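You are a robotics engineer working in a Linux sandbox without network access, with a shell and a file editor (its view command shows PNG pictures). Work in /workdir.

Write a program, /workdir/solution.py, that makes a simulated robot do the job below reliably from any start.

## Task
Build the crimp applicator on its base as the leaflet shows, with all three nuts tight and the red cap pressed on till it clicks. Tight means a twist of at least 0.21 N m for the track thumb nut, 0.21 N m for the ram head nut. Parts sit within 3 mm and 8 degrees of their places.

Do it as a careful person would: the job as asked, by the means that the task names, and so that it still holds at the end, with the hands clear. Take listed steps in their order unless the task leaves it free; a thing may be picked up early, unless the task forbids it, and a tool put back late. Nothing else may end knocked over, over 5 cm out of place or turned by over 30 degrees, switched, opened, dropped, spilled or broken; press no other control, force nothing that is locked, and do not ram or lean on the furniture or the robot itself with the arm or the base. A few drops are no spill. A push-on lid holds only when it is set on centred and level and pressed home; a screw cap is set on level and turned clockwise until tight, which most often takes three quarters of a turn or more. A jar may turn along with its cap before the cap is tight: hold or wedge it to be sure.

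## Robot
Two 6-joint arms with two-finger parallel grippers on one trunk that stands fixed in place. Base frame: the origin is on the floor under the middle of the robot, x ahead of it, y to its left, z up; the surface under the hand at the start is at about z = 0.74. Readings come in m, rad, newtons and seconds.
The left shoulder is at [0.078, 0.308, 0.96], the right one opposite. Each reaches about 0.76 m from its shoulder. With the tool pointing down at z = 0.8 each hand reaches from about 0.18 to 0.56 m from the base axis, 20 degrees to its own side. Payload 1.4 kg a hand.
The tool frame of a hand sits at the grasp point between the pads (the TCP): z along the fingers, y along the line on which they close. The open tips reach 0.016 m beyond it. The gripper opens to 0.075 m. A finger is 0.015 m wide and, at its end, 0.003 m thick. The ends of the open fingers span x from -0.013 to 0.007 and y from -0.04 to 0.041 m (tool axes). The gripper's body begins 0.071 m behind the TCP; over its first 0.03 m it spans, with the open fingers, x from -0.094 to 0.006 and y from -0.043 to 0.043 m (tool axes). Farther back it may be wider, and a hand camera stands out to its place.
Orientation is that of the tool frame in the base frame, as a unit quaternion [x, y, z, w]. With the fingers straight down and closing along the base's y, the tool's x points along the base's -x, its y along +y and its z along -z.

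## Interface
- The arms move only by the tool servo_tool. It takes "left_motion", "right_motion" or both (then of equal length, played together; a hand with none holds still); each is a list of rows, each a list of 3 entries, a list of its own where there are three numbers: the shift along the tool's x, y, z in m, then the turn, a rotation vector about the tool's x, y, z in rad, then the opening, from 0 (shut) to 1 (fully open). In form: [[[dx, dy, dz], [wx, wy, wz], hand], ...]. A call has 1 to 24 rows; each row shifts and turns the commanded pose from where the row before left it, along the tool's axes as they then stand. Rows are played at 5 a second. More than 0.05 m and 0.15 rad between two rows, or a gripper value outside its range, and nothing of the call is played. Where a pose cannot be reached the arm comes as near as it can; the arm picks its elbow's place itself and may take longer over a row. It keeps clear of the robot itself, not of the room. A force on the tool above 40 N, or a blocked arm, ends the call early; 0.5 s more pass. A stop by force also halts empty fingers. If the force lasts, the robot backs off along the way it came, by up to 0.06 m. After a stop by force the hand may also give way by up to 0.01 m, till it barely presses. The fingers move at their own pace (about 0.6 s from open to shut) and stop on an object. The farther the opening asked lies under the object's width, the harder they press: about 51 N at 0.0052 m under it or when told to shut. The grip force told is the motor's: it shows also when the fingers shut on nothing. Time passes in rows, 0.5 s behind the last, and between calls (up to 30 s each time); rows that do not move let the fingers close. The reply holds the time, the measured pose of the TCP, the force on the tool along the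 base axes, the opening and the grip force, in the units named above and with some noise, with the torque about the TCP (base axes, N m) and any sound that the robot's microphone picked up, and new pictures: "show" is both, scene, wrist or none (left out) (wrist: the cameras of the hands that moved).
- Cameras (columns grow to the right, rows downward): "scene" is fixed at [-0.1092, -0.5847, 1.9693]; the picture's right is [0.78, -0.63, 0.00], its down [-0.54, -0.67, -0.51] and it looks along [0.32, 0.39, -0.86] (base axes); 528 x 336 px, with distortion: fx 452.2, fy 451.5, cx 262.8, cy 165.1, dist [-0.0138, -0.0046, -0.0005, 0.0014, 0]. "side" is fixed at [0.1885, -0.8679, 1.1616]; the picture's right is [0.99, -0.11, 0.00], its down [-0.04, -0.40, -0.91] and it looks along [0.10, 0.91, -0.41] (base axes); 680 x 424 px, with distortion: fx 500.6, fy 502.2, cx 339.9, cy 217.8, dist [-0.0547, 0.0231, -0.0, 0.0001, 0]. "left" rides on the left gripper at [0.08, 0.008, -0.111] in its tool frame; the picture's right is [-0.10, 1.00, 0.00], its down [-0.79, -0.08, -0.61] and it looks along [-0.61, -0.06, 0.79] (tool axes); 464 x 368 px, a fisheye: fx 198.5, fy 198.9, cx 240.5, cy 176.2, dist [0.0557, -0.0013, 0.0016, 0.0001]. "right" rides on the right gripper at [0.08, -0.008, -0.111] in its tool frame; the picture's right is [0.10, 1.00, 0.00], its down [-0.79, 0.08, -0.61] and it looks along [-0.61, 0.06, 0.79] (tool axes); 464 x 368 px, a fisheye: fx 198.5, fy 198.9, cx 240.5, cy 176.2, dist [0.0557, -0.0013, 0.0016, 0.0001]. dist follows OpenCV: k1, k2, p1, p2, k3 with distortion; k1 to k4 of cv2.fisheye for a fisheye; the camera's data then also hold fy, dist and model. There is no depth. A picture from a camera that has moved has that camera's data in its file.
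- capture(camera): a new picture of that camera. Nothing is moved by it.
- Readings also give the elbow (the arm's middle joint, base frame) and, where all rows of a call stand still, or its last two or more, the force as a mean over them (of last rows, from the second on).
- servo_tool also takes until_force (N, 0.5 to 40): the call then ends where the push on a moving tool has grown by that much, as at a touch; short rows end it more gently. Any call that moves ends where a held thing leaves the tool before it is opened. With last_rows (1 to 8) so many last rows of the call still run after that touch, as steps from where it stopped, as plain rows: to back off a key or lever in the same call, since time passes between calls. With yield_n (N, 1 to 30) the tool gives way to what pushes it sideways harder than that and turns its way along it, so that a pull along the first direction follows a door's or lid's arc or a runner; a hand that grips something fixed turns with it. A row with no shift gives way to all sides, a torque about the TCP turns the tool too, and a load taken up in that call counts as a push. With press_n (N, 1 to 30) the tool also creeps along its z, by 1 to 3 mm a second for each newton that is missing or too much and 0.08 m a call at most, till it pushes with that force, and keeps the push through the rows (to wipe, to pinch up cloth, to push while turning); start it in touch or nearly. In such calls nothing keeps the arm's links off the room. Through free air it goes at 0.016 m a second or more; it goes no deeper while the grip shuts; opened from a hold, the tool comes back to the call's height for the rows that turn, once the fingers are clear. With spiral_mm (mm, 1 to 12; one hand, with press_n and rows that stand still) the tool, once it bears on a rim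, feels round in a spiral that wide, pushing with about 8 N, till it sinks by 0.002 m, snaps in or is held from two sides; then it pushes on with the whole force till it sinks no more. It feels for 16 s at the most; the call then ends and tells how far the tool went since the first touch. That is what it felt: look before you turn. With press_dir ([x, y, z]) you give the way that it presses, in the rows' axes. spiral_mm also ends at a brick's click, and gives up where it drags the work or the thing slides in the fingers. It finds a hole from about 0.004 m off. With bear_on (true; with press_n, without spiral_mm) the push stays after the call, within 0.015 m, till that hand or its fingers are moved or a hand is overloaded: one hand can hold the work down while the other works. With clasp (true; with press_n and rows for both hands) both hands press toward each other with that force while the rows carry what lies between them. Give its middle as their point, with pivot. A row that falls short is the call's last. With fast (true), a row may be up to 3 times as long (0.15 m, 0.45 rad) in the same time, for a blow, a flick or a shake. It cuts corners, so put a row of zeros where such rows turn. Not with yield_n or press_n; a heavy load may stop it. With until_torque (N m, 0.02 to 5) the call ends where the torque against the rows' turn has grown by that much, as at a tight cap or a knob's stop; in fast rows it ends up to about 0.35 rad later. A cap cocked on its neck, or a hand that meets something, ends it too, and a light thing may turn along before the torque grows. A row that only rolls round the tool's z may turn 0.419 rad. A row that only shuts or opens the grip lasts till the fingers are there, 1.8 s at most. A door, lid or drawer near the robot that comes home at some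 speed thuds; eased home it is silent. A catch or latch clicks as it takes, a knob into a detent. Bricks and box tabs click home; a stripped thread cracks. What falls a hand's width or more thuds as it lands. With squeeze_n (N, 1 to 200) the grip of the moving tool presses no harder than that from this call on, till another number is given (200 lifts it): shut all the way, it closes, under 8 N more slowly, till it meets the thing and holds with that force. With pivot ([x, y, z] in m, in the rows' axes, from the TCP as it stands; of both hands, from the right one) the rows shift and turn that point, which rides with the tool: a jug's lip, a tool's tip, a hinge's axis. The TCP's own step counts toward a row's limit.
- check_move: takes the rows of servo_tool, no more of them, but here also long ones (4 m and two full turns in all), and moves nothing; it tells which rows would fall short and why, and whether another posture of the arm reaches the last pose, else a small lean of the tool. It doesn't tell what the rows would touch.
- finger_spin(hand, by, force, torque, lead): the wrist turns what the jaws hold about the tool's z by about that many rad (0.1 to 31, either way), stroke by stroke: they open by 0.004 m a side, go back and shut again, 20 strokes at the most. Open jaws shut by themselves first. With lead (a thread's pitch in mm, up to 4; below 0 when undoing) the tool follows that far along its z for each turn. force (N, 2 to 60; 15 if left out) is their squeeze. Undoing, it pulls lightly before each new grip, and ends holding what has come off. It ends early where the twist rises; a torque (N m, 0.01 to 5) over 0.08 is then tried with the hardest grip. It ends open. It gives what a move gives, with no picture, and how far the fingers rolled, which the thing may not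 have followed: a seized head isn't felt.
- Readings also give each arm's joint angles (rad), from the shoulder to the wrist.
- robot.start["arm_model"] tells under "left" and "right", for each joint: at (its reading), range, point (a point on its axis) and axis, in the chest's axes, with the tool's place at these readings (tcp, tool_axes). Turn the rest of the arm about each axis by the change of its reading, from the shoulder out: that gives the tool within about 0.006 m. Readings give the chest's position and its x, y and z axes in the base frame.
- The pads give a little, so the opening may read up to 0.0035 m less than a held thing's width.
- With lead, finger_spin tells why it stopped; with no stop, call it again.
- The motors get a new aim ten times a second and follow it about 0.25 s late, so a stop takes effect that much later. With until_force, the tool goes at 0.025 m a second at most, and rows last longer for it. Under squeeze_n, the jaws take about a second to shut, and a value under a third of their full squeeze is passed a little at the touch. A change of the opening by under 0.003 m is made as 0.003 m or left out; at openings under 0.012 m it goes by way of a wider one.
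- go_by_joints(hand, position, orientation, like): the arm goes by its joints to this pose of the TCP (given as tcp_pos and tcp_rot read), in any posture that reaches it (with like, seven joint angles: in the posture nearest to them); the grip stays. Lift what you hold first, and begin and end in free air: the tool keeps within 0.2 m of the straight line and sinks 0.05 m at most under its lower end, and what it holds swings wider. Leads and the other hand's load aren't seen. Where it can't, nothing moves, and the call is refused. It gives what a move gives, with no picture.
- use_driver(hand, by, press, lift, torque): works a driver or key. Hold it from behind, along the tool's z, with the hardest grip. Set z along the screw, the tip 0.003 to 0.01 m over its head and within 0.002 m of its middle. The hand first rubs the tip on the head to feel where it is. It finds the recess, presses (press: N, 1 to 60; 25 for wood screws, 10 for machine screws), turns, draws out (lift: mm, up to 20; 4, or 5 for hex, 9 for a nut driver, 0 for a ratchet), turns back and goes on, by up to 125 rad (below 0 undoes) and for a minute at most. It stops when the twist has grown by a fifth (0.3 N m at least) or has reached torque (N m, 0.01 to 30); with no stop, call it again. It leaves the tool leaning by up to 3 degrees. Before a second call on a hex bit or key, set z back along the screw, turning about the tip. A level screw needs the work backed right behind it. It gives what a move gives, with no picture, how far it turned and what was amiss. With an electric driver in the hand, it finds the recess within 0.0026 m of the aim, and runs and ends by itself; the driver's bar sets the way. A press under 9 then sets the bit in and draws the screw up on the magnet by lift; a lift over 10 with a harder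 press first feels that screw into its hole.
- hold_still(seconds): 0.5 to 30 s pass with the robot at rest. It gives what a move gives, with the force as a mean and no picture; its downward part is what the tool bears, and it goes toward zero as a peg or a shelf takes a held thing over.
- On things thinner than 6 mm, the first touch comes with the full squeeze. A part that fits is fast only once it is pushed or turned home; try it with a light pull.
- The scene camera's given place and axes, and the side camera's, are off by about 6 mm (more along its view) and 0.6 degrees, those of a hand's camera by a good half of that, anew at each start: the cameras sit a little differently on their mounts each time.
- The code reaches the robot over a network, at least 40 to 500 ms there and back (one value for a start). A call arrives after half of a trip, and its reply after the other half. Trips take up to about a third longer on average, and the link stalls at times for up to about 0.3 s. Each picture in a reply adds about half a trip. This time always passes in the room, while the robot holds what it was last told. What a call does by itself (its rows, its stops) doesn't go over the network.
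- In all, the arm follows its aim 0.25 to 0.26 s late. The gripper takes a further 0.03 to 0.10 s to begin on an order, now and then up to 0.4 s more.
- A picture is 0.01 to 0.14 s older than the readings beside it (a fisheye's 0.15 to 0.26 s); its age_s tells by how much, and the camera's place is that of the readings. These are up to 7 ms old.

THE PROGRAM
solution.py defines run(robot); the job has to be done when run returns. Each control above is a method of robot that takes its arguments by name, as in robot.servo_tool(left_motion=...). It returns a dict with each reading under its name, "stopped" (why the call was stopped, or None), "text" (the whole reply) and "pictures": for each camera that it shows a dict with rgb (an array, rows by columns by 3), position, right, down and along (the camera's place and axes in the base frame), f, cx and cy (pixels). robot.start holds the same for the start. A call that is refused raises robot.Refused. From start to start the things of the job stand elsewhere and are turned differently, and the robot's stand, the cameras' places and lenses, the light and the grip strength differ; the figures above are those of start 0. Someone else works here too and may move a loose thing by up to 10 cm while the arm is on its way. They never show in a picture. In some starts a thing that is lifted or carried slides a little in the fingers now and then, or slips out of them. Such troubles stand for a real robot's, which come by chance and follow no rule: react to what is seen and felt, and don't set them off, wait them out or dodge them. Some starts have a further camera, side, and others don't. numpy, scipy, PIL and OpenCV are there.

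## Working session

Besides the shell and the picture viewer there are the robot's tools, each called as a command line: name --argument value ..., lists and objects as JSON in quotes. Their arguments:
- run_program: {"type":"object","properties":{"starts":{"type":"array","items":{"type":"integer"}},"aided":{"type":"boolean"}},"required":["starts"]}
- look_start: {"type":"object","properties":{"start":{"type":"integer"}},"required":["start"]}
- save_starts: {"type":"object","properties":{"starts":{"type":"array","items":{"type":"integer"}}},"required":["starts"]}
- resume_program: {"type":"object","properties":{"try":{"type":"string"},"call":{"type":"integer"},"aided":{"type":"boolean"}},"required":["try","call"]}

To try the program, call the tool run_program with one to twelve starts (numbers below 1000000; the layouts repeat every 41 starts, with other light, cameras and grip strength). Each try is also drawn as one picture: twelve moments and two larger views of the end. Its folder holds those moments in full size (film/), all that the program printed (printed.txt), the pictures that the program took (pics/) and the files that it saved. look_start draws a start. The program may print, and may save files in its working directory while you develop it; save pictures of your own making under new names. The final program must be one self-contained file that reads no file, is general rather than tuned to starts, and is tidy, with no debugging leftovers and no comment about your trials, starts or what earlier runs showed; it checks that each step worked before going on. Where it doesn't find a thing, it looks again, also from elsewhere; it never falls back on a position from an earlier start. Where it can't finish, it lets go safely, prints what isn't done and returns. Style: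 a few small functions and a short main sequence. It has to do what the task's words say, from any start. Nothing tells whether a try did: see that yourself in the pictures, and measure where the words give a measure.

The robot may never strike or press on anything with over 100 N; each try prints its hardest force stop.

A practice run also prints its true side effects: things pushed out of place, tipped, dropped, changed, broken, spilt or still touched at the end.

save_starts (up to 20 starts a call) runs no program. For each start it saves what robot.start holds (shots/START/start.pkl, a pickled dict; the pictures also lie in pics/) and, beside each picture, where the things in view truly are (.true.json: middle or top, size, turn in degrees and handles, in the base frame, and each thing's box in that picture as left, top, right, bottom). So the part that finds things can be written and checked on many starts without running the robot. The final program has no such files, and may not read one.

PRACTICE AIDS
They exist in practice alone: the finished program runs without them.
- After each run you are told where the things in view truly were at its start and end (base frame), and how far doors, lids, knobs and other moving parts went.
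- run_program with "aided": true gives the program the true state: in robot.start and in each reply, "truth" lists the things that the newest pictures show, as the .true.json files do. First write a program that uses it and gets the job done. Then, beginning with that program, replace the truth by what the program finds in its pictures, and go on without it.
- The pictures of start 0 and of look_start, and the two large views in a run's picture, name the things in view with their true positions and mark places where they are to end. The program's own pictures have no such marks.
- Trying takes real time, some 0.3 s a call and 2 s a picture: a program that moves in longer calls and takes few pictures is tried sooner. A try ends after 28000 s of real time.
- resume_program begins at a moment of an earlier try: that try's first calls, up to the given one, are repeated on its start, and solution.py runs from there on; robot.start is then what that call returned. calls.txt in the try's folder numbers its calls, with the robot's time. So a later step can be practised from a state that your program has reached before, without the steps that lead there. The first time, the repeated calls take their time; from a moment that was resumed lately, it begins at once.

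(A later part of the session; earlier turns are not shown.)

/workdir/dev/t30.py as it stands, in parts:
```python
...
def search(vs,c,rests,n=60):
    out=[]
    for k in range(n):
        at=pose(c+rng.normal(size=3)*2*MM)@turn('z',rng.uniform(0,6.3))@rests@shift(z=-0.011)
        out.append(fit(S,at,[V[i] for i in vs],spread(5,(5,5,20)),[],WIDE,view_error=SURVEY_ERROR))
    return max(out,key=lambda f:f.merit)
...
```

View /workdir/runs/045_start30/sheet1.png

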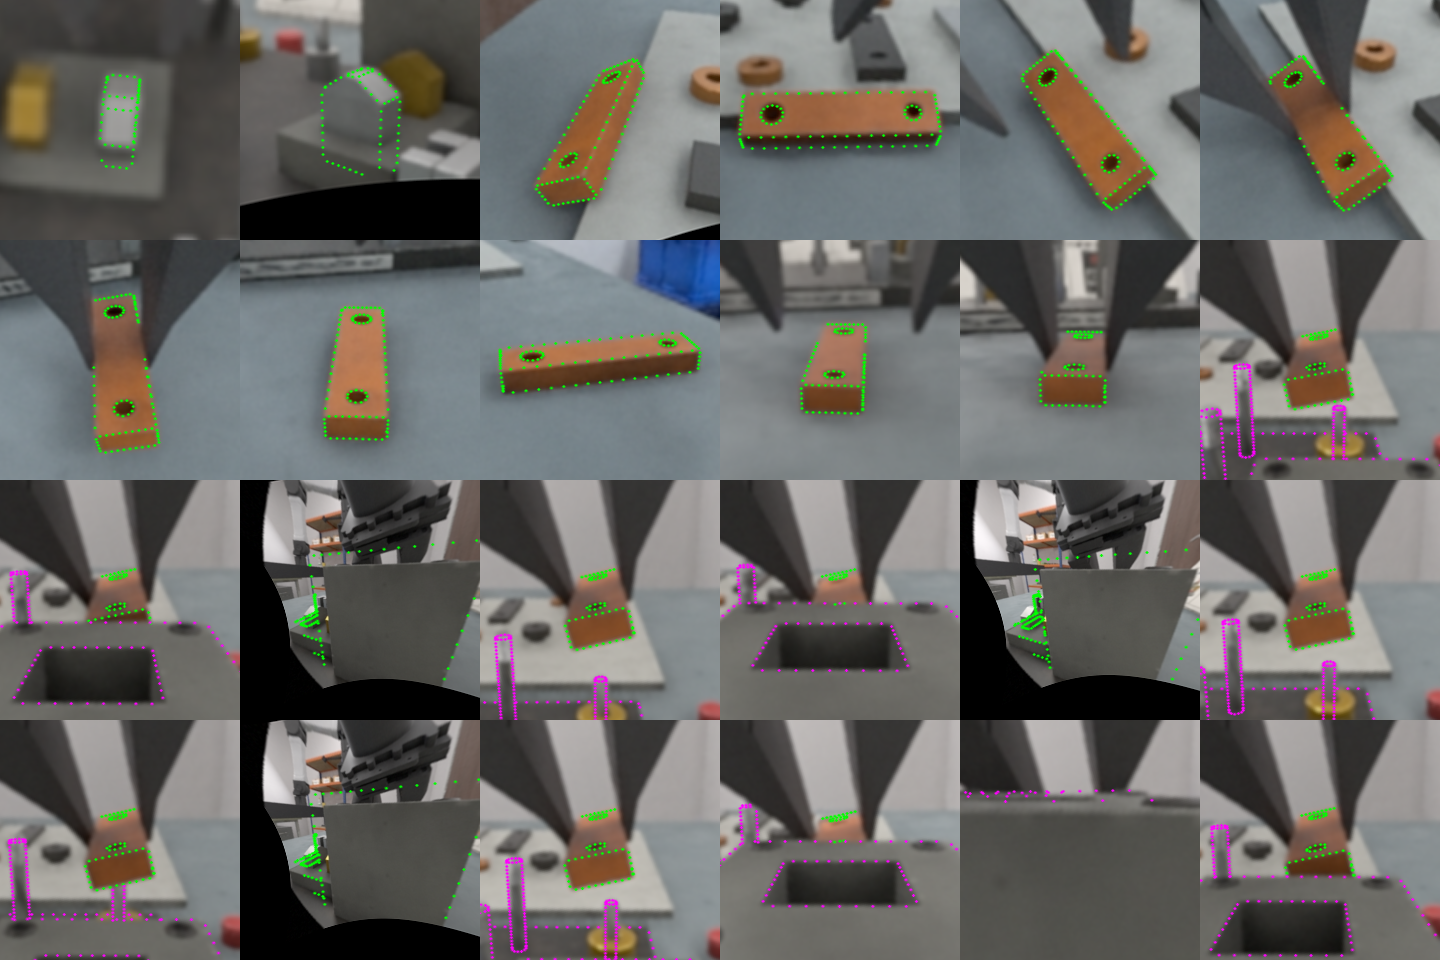

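```bash
cd /workdir; grep -n "STEP 2 insulation anvil attempt 0" -A30 runs/045_start33/log.txt | cut -c1-330
```

```text
76: 291 STEP 2 insulation anvil attempt 0
77- 298   choices 12 [(1.5, 0.62, 0.71, 'L', 0), (1.48, 0.61, 0.71, 'L', 0), (1.31, 0.57, 0.71, 'f', 0), (1.29, 0.57, 0.7, 'f', 0)]
78- 298   examined insulation anvil 0.62 like 0.71 120 moved 1.4 True TRUTH d [-9.6 -8.3 -0.3] tilt 0/0
79- 300 plan insulation anvil share 0.0 lean 0 8.2 [('right', 1, 2, 0.0, 0, [0.39, -0.22, 0.75], [0.0, 0.0, 1.0]), ('right', 0, 1, -15.0, 0, [0.51, -0.04, 0.76], [0.0, 0.0, 1.0])]
80- 303   hover 0.28 like -0.10 21 [ 6.84  3.05  1.17 -0.02  0.02  1.38]
81- 303 TROUBLE the insulation anvil is not under the hand
82- 303 STEP 2 insulation anvil attempt 1
83- 309   choices 12 [(1.53, 0.62, 0.73, 'L', 0), (1.53, 0.62, 0.73, 'L', 0), (1.39, 0.66, 0.73, 'f', 0), (1.36, 0.62, 0.72, 'f', 1)]
84- 309   examined insulation anvil 0.62 like 0.73 120 moved 1.4 True TRUTH d [-9.4 -9.7 -0.2] tilt 0/0
85- 310 plan insulation anvil share 0.0 lean 0 7.5 [('right', 1, 2, 0.0, 0, [0.39, -0.22, 0.75], [0.0, 0.0, 1.0]), ('right', 0, 1, -15.0, 0, [0.51, -0.04, 0.76], [0.0, 0.0, 1.0])]
86- 314   hover 0.0 like 0.00 0 [0. 0. 0. 0. 0. 0.]
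87- 314 TROUBLE the insulation anvil is not under the hand
88- 314 STEP 2 insulation anvil attempt 2
89- 318 search 0.5364603780424837 0.5905297196151427 745 [0.53 0.01 0.74]
90- 332 board 0.7105396327879868 [-0.14  0.16  0.   -0.   -0.    0.01]
91- 348 board 0.51323326829762 [ 0.14 -0.13 -0.    0.   -0.   -0.09]
92- 374 parts insulation anvil 0.82 [-63,-354] t3 | feed lever 1.11 [62,303] t0 | track spacer 0.83 [18,126] t98 | track spacer 0.74 [-197,231] t14 | red cap 1.23 [41,219] t0 | feed track 0.87 [-195,324] t5 | strip guide 0.98 [-77,336] t0 | drag washer 1.05 [-92,241] t0 | drag washer 0.99 [10,418] t15 | thumb nut 1.05 [-26,240] 
93- 418 parts insulation anvil 0.52 [73,-398] t93 | thumb nut 0.53 [-23,-83] t2
94- 431   choices 42 [(1.02, 0.49, 0.63, 'f', 100), (0.99, 0.46, 0.61, 'f', 100), (0.98, 0.48, 0.58, 'f', 100), (0.97, 0.48, 0.58, 'f', 100)]
95- 431   examined insulation anvil 0.49 like 0.63 102 moved 32.2 False TRUTH d [135.2 -24.1   1.9] tilt 0/101
96- 432 TROUBLE no grasp takes the insulation anvil to its place
97- 432 STEP 2 insulation anvil attempt 3
98- 440   choices 40 [(0.88, 0.39, 0.42, 'L', 89), (0.88, 0.4, 0.41, 'L', 89), (0.88, 0.4, 0.41, 'L', 89), (0.87, 0.39, 0.41, 'L', 89)]
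99- 440   examined insulation anvil 0.39 like 0.42 76 moved 18.2 True TRUTH d [121.  -27.6  -9. ] tilt 0/90
100- 440 TROUBLE the insulation anvil is not where it was
101- 440 STEP 2 insulation anvil attempt 4
102- 445 search 0.5426375625866141 0.6080590921058288 727 [0.53 0.01 0.74]
103- 460 board 0.7137474567986698 [-0.08 -0.16 -0.   -0.    0.    0.01]
104- 477 board 0.5050344623714534 [-0.1   0.17  0.   -0.    0.    0.04]
105- 503 parts insulation anvil 0.89 [-63,-354] t7 | feed lever 1.11 [62,303] t0 | track spacer 0.81 [18,128] t13 | track spacer 0.74 [-198,230] t16 | red cap 1.23 [41,218] t2 | feed track 0.90 [-194,323] t9 | strip guide 1.00 [-76,336] t0 | drag washer 1.02 [-92,241] t0 | drag washer 1.04 [10,418] t10 | thumb nut 1.05 [-26,240]
106- 547 parts insulation anvil 0.48 [73,-398] t92 | thumb nut 0.53 [-49,130] t88
```

View /workdir/runs/045_start33/sheet0.png

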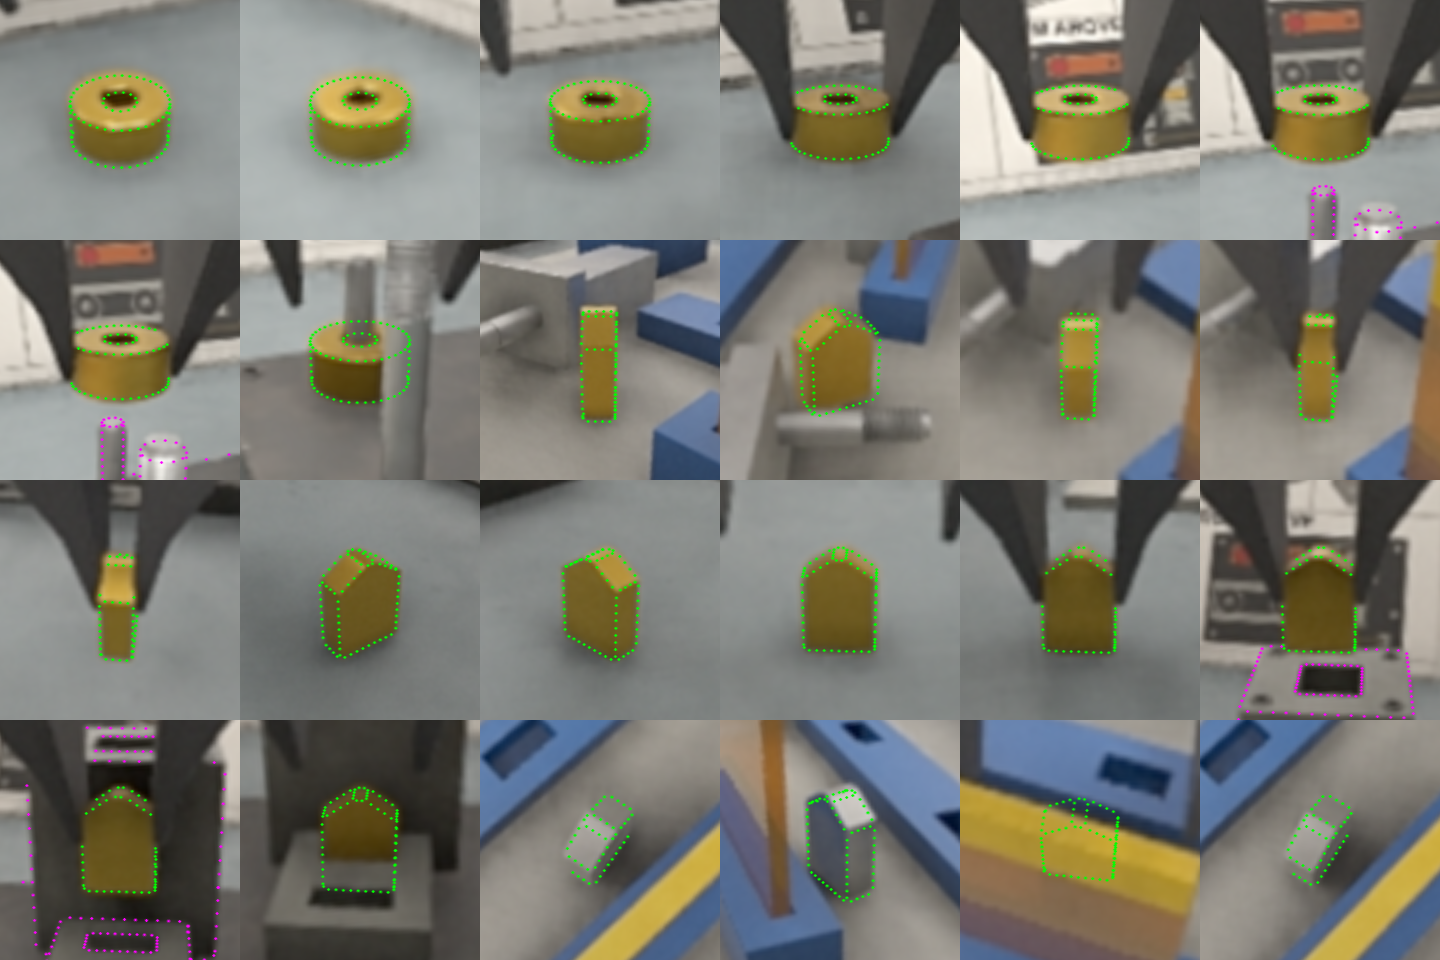

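```bash
cd /workdir; grep -n "STEP 19 head nut attempt 0" -A50 runs/045_start26/log.txt | cut -c1-230 | grep -v "board\|search"; grep "parts" runs/045_start26/log.txt | grep -o "head nut [^|]*"; ls runs/045_start26/sheet*
```

```text
603:1181 STEP 19 head nut attempt 0
604-1190   choices 42 [(0.71, 0.18, 0.38, 'L', 0), (0.69, 0.18, 0.36, 'L', 0), (0.67, 0.2, 0.39, 'f', 23), (0.66, 0.17, 0.34, 'L', 0)]
605-1190   examined head nut 0.18 like 0.38 213 moved 11.7 True 
606-1190 TROUBLE the head nut is not where it was
607-1190 STEP 19 head nut attempt 1
611-1230 parts head nut 0.46 [69,-205] t154
612-1237   choices 32 [(1.06, 0.54, 0.48, 'L', 89), (1.01, 0.49, 0.45, 'L', 89), (0.79, 0.44, 0.36, 'f', 89), (0.72, 0.33, 0.31, 'L', 89)]
613-1237   examined head nut 0.54 like 0.48 90 moved 19.7 True 
614-1237 TROUBLE the head nut is not where it was
615-1237 STEP 19 head nut attempt 2
619-1276 parts head nut 0.55 [-60,-420] t171
620-1302 parts head nut 0.39 [70,-269] t1
621-1311   choices 36 [(0.56, 0.24, 0.29, 'f', 93), (0.53, 0.17, 0.33, 'f', 92), (0.48, 0.13, 0.25, 'L', 90), (0.48, 0.14, 0.25, 'L', 90)]
622-1311   examined head nut 0.24 like 0.29 139 moved 14.7 False 
623-1311 TROUBLE the head nut is not where it was
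624-1311 STEP 19 head nut attempt 3
628-1347 parts head nut 0.53 [-61,-420] t174
629-1374 parts head nut 0.39 [70,-288] t3
630-1383   choices 42 [(0.72, 0.25, 0.52, 'f', 69), (0.71, 0.24, 0.52, 'f', 69), (0.7, 0.23, 0.52, 'f', 69), (0.62, 0.21, 0.44, 'f', 69)]
631-1383   examined head nut 0.25 like 0.52 114 moved 20.0 False 
632-1385 plan head nut share 0.0 lean 0 20.0 [('right', 0, 3, 67.5, 0, [0.51, -0.08, 0.86], [0.0, 0.0, 1.0])]
633-1388   hover 0.31 like 0.73 11 [-3.25 -0.22 -0.61 -0.01 -0.83  0.01]
634-1390    reach [ -0.12  -0.76 -20.85   0.05  -0.28   0.05] [-0.3  0.3  8.4]
635-1390    reach [ -0.27  -0.13 -20.26   0.14  -0.29   0.03] [ 1.2 -1.1 12.2]
636-1391    touched [ -0.35  -1.8  -21.66   0.15   0.24   0.15] [-3.4 -0.3  1.3]
637-1391   shut [ -2.05  -1.88 -21.76   0.17  -0.2   -0.13] width 0.0 of 27.5
638-1393 TROUBLE the fingers missed their hold
639-1393 STEP 19 head nut attempt 4
640-1400   choices 26 [(0.98, 0.33, 0.71, 'L', 89), (0.97, 0.43, 0.69, 'f', 87), (0.96, 0.33, 0.69, 'L', 89), (0.96, 0.43, 0.68, 'f', 87)]
641-1400   examined head nut 0.33 like 0.71 44 moved 14.2 True 
642-1400 TROUBLE no grasp takes the head nut to its place
643-1400 STEP 19 head nut attempt 5
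644-1405   choices 8 [(0.81, 0.59, 0.71, 'L', 90), (0.56, 0.43, 0.4, 'f', 93), (0.33, 0.05, 0.16, 'L', 89), (0.29, 0.05, 0.16, 'f', 87)]
645-1405   examined head nut 0.59 like 0.71 11 moved 1.3 True 
646-1405 TROUBLE no grasp takes the head nut to its place
647-1405 STEP 19 head nut attempt 6
648-1410   choices 20 [(1.07, 0.63, 0.73, 'f', 90), (1.0, 0.46, 0.56, 'L', 90), (0.82, 0.54, 0.79, 'L', 89), (0.78, 0.55, 0.75, 'f', 94)]
649-1410   examined head nut 0.63 like 0.73 40 moved 3.3 False 
650-1411 TROUBLE no grasp takes the head nut to its place
651-1411 STEP 19 head nut attempt 7
652-1415   choices 4 [(1.3, 0.72, 0.78, 'L', 90), (1.16, 0.73, 0.79, 'f', 90), (0.18, 0.05, 0.02, 'f', 177), (0.18, 0.04, 0.01, 'L', 179)]
653-1415   examined head nut 0.72 like 0.78 37 moved 2.7 True 
head nut 0.51 [-60,-422] t173
head nut 0.42 [-59,-425] t3 
head nut 0.54 [-60,-422] t148
head nut 0.46 [69,-205] t154
head nut 0.55 [-60,-420] t171
head nut 0.39 [70,-269] t1
head nut 0.53 [-61,-420] t174
head nut 0.39 [70,-288] t3
runs/045_start26/sheet0.png
runs/045_start26/sheet1.png
runs/045_start26/sheet2.png
runs/045_start26/sheet3.png
runs/045_start26/sheet4.png
runs/045_start26/sheet5.png
runs/045_start26/sheet6.png
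runs/045_start26/sheet7.png
```

View /workdir/runs/045_start26/sheet6.png

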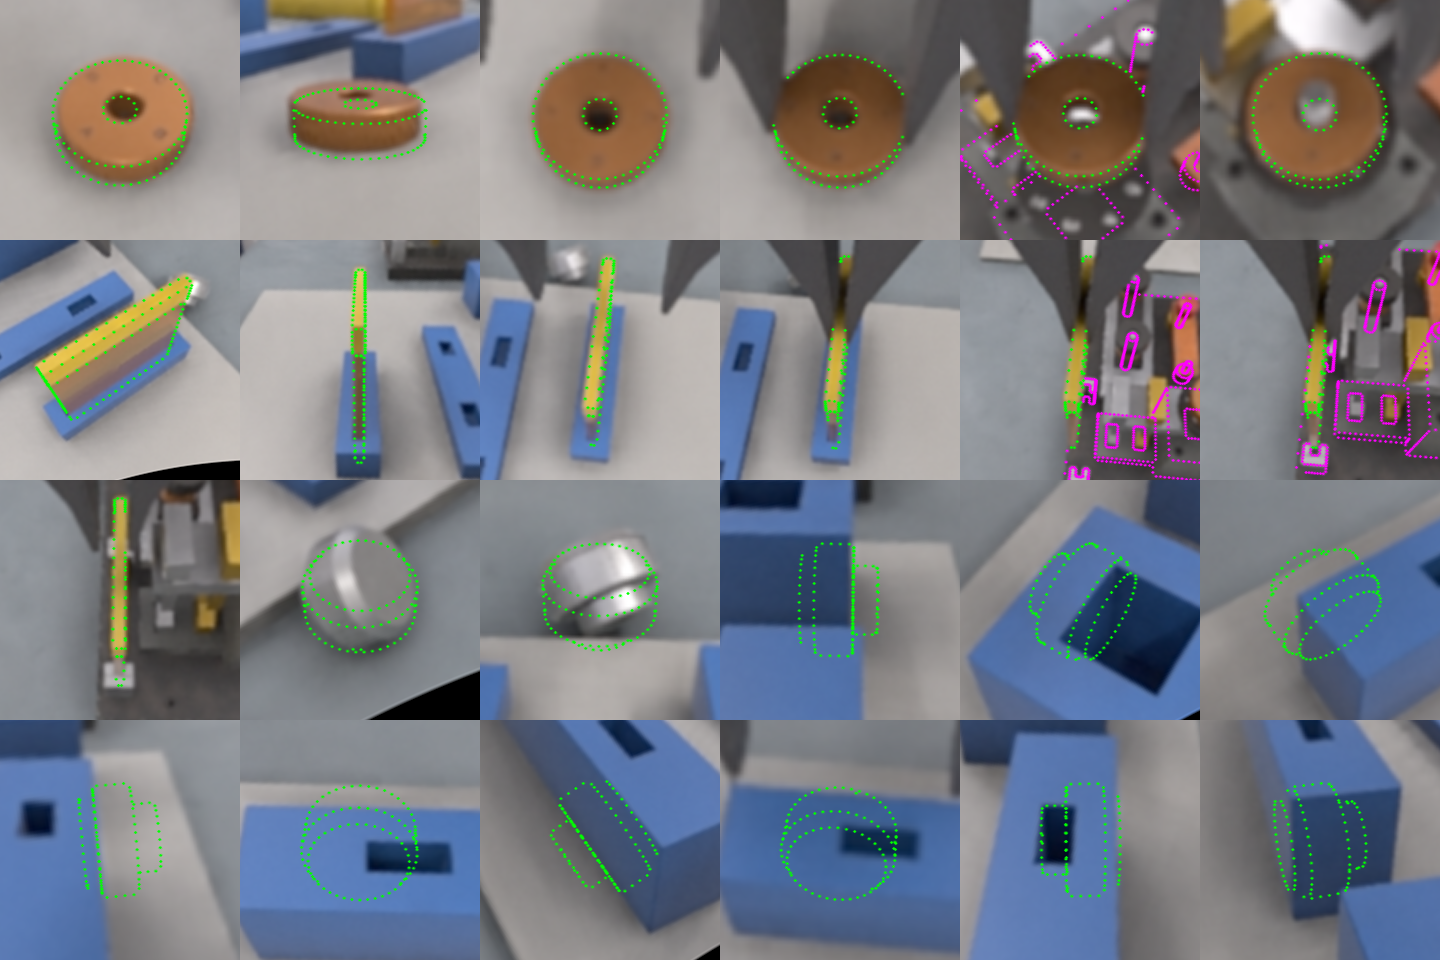

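```bash
cd /workdir; cat runs/0{38,40,44,45}*/log.txt | grep "examined" | python -c "
import sys,re,collections
d=collections.defaultdict(list)
for l in sys.stdin:
    m=re.search(r'examined (.*) (\d\.\d\d) like (\S+) (\d+)',l); d[m[1]].append((float(m[3]),int(m[4])))
for k,v in d.items(): print(k,' '.join('%d:%d'%(a*100,b) for a,b in sorted(v,key=lambda x:x[1])))
"; cat runs/0{38,40,44,45}*/log.txt | grep -E "hover|examined" | python -c "
import sys,re,collections
d=collections.defaultdict(list)
for l in sys.stdin:
    m=re.search(r'examined (.*) (\d\.\d\d) like',l)
    if m: k=m[1]; continue
    m=re.search(r'like (\S+) (\d+)',l); d[k].append(int(m[2]))
for k,v in d.items(): print(k,sorted(v)[:6])
"; cat runs/0{38,40,44,45}*/log.txt | grep -E " seat " | awk '{print $3}' | sort -n | head -30 | tr '\n' ' '; cat dev/ed.py; cat dev/t31.py | head -40
```

```text
0 0 36 37 39 39 40 41 43 44 44 45 45 45 46 48 48 48 49 49 49 50 51 51 51 51 51 51 51 51 def sub(path, old, new, count=1):
    path='/workdir/src/'+path+'.py' if '/' not in path else path
    s=open(path).read()
    assert old in s, (path, old[:80])
    open(path,'w').write(s.replace(old,new,count))
def cut(path, start, end, new):
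    path='/workdir/src/'+path+'.py' if '/' not in path else path
    s=open(path).read()
    i=s.index(start); j=len(s) if end is None else s.index(end,i)
    open(path,'w').write(s[:i]+new+s[j:])
import sys; sys.path.insert(0,'/workdir/dev')
import core
from core import *
core.note=lambda *a,**k:None
class Rb: start=pickle.load(open('/workdir/shots/37/start.pkl','rb')); Refused=Exception
bench=restore(Rb,'runs/040_start17/cp_18.pkl')
R=recorded('040_start17')
for i in range(205,219): print(i,R[i]['call'],R[i]['side'],R[i]['at'][:3,3].round(3),R[i]['load'] and 1,end=' | ')
print()
part=bench.loose[0]
rng=np.random.default_rng(1)
for vs,c,rest in (((213,214),(0.38,0.225,0.748),ON_FACE),((216,217),(0.38,0.225,0.748),ON_FACE),((291,292),(0.38,0.225,0.748),ON_FACE),((304,305),(0.38,0.232,0.748),ON_FACE),((299,300),(0.33,0,0.74),OVER),((342,343),(0.33,0,0.74),UPRIGHT)):
    views=[as_view(R[i]) for i in vs]; out=[]; t=time.time()
    for k in range(5):
        part.at=HEAD_NUT.resting(np.array(c)+rng.normal(size=3)*[0.004,0.004,0],turn('z',rng.uniform(0,6.3))@rest); part.merit=0.5
        f,level=recognise(bench,part,views)
        out.append('%.2f/%.2f%s t%d'%(f.support,f.likeness,'L' if level else 'f',np.arccos(np.clip(f.at[2,2],-1,1))/DEG))
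    print(vs,[round(norm(v.eye-HEAD_NUT.centre(f.at))*1000) for v in views],out,'%.1fs'%((time.time()-t)/5))Traceback (most recent call last):
  File "<string>", line 5, in <module>
    m=re.search(r'examined (.*) (\d\.\d\d) like (\S+) (\d+)',l); d[m[1]].append((float(m[3]),int(m[4])))
                                                                   ~^^^
TypeError: 'NoneType' object is not subscriptable
Traceback (most recent call last):
  File "<string>", line 7, in <module>
    m=re.search(r'like (\S+) (\d+)',l); d[k].append(int(m[2]))
                                          ^
NameError: name 'k' is not defined
```

```bash
cd /workdir; cat runs/0{40,44,45}*/log.txt | grep -E "hover|examined" | python -c "
import sys,re,collections
d=collections.defaultdict(list);h=collections.defaultdict(list)
for l in sys.stdin:
    m=re.search(r'examined (.*) (\d\.\d\d) like (\S+) (\d+)',l)
    if m: k=m[1]; d[k].append((float(m[3]),int(m[4])))
    else:
        m=re.search(r'like (\S+) (\d+)',l)
        if m and 'hover' in l: h[k].append(int(m[2]))
for k,v in d.items(): print(k,' '.join('%d:%d'%(a*100,b) for a,b in sorted(v,key=lambda x:x[1])[:9]),'| hover',sorted(h[k])[:5])
"
```

```text
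pivot bush 89:170 91:170 85:170 85:171 85:171 87:171 86:172 88:172 | hover [70, 72, 85, 85, 85]
wire anvil 78:134 83:138 77:144 81:145 86:145 79:145 72:145 80:146 76:152 | hover [69, 70, 77, 77, 77]
insulation anvil 42:76 41:94 44:98 63:102 44:102 46:112 59:113 71:120 73:120 | hover [0, 0, 21, 49, 53]
feed lever 89:204 89:216 90:217 81:217 90:221 84:230 51:230 89:230 88:230 | hover [73, 90, 90, 91, 95]
track spacer 60:144 65:148 77:154 70:154 72:154 72:154 78:154 71:154 63:154 | hover [60, 60, 60, 60, 76]
red cap 85:111 85:111 83:112 85:112 85:112 85:112 89:112 8:112 85:112 | hover [42, 46, 52, 56, 56]
feed track 73:236 76:249 77:249 80:256 70:261 | hover [71, 93, 105, 113, 114]
strip guide 87:223 89:242 87:242 81:242 82:242 | hover [74, 87, 103, 104, 122]
drag washer 81:129 87:141 84:142 80:143 88:143 82:143 90:144 89:144 85:144 | hover [65, 66, 66, 66, 71]
thumb nut 71:173 83:187 87:190 83:190 86:193 85:193 79:196 78:198 82:198 | hover [77, 79, 79, 79, 88]
ram 38:292 74:327 76:369 64:407 67:413 40:428 33:448 61:459 63:459 | hover [148, 163, 183, 187, 193]
wire crimper 82:138 82:144 80:146 79:147 74:148 | hover [67, 69, 69, 69, 78]
insulation crimper 67:142 69:145 62:147 72:148 68:149 | hover [67, 69, 70, 70, 71]
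wire dial 88:239 82:239 86:240 87:240 87:242 | hover [110, 120, 120, 121, 122]
insulation dial 85:193 85:193 88:199 86:199 87:201 87:201 | hover [99, 100, 100, 100, 100]
guard 85:185 80:185 79:190 83:197 81:214 | hover [71, 71, 71, 104, 105]
head nut 71:11 78:37 73:40 71:44 48:90 52:114 28:139 41:150 46:204 | hover [11, 89, 91, 102, 105]
```

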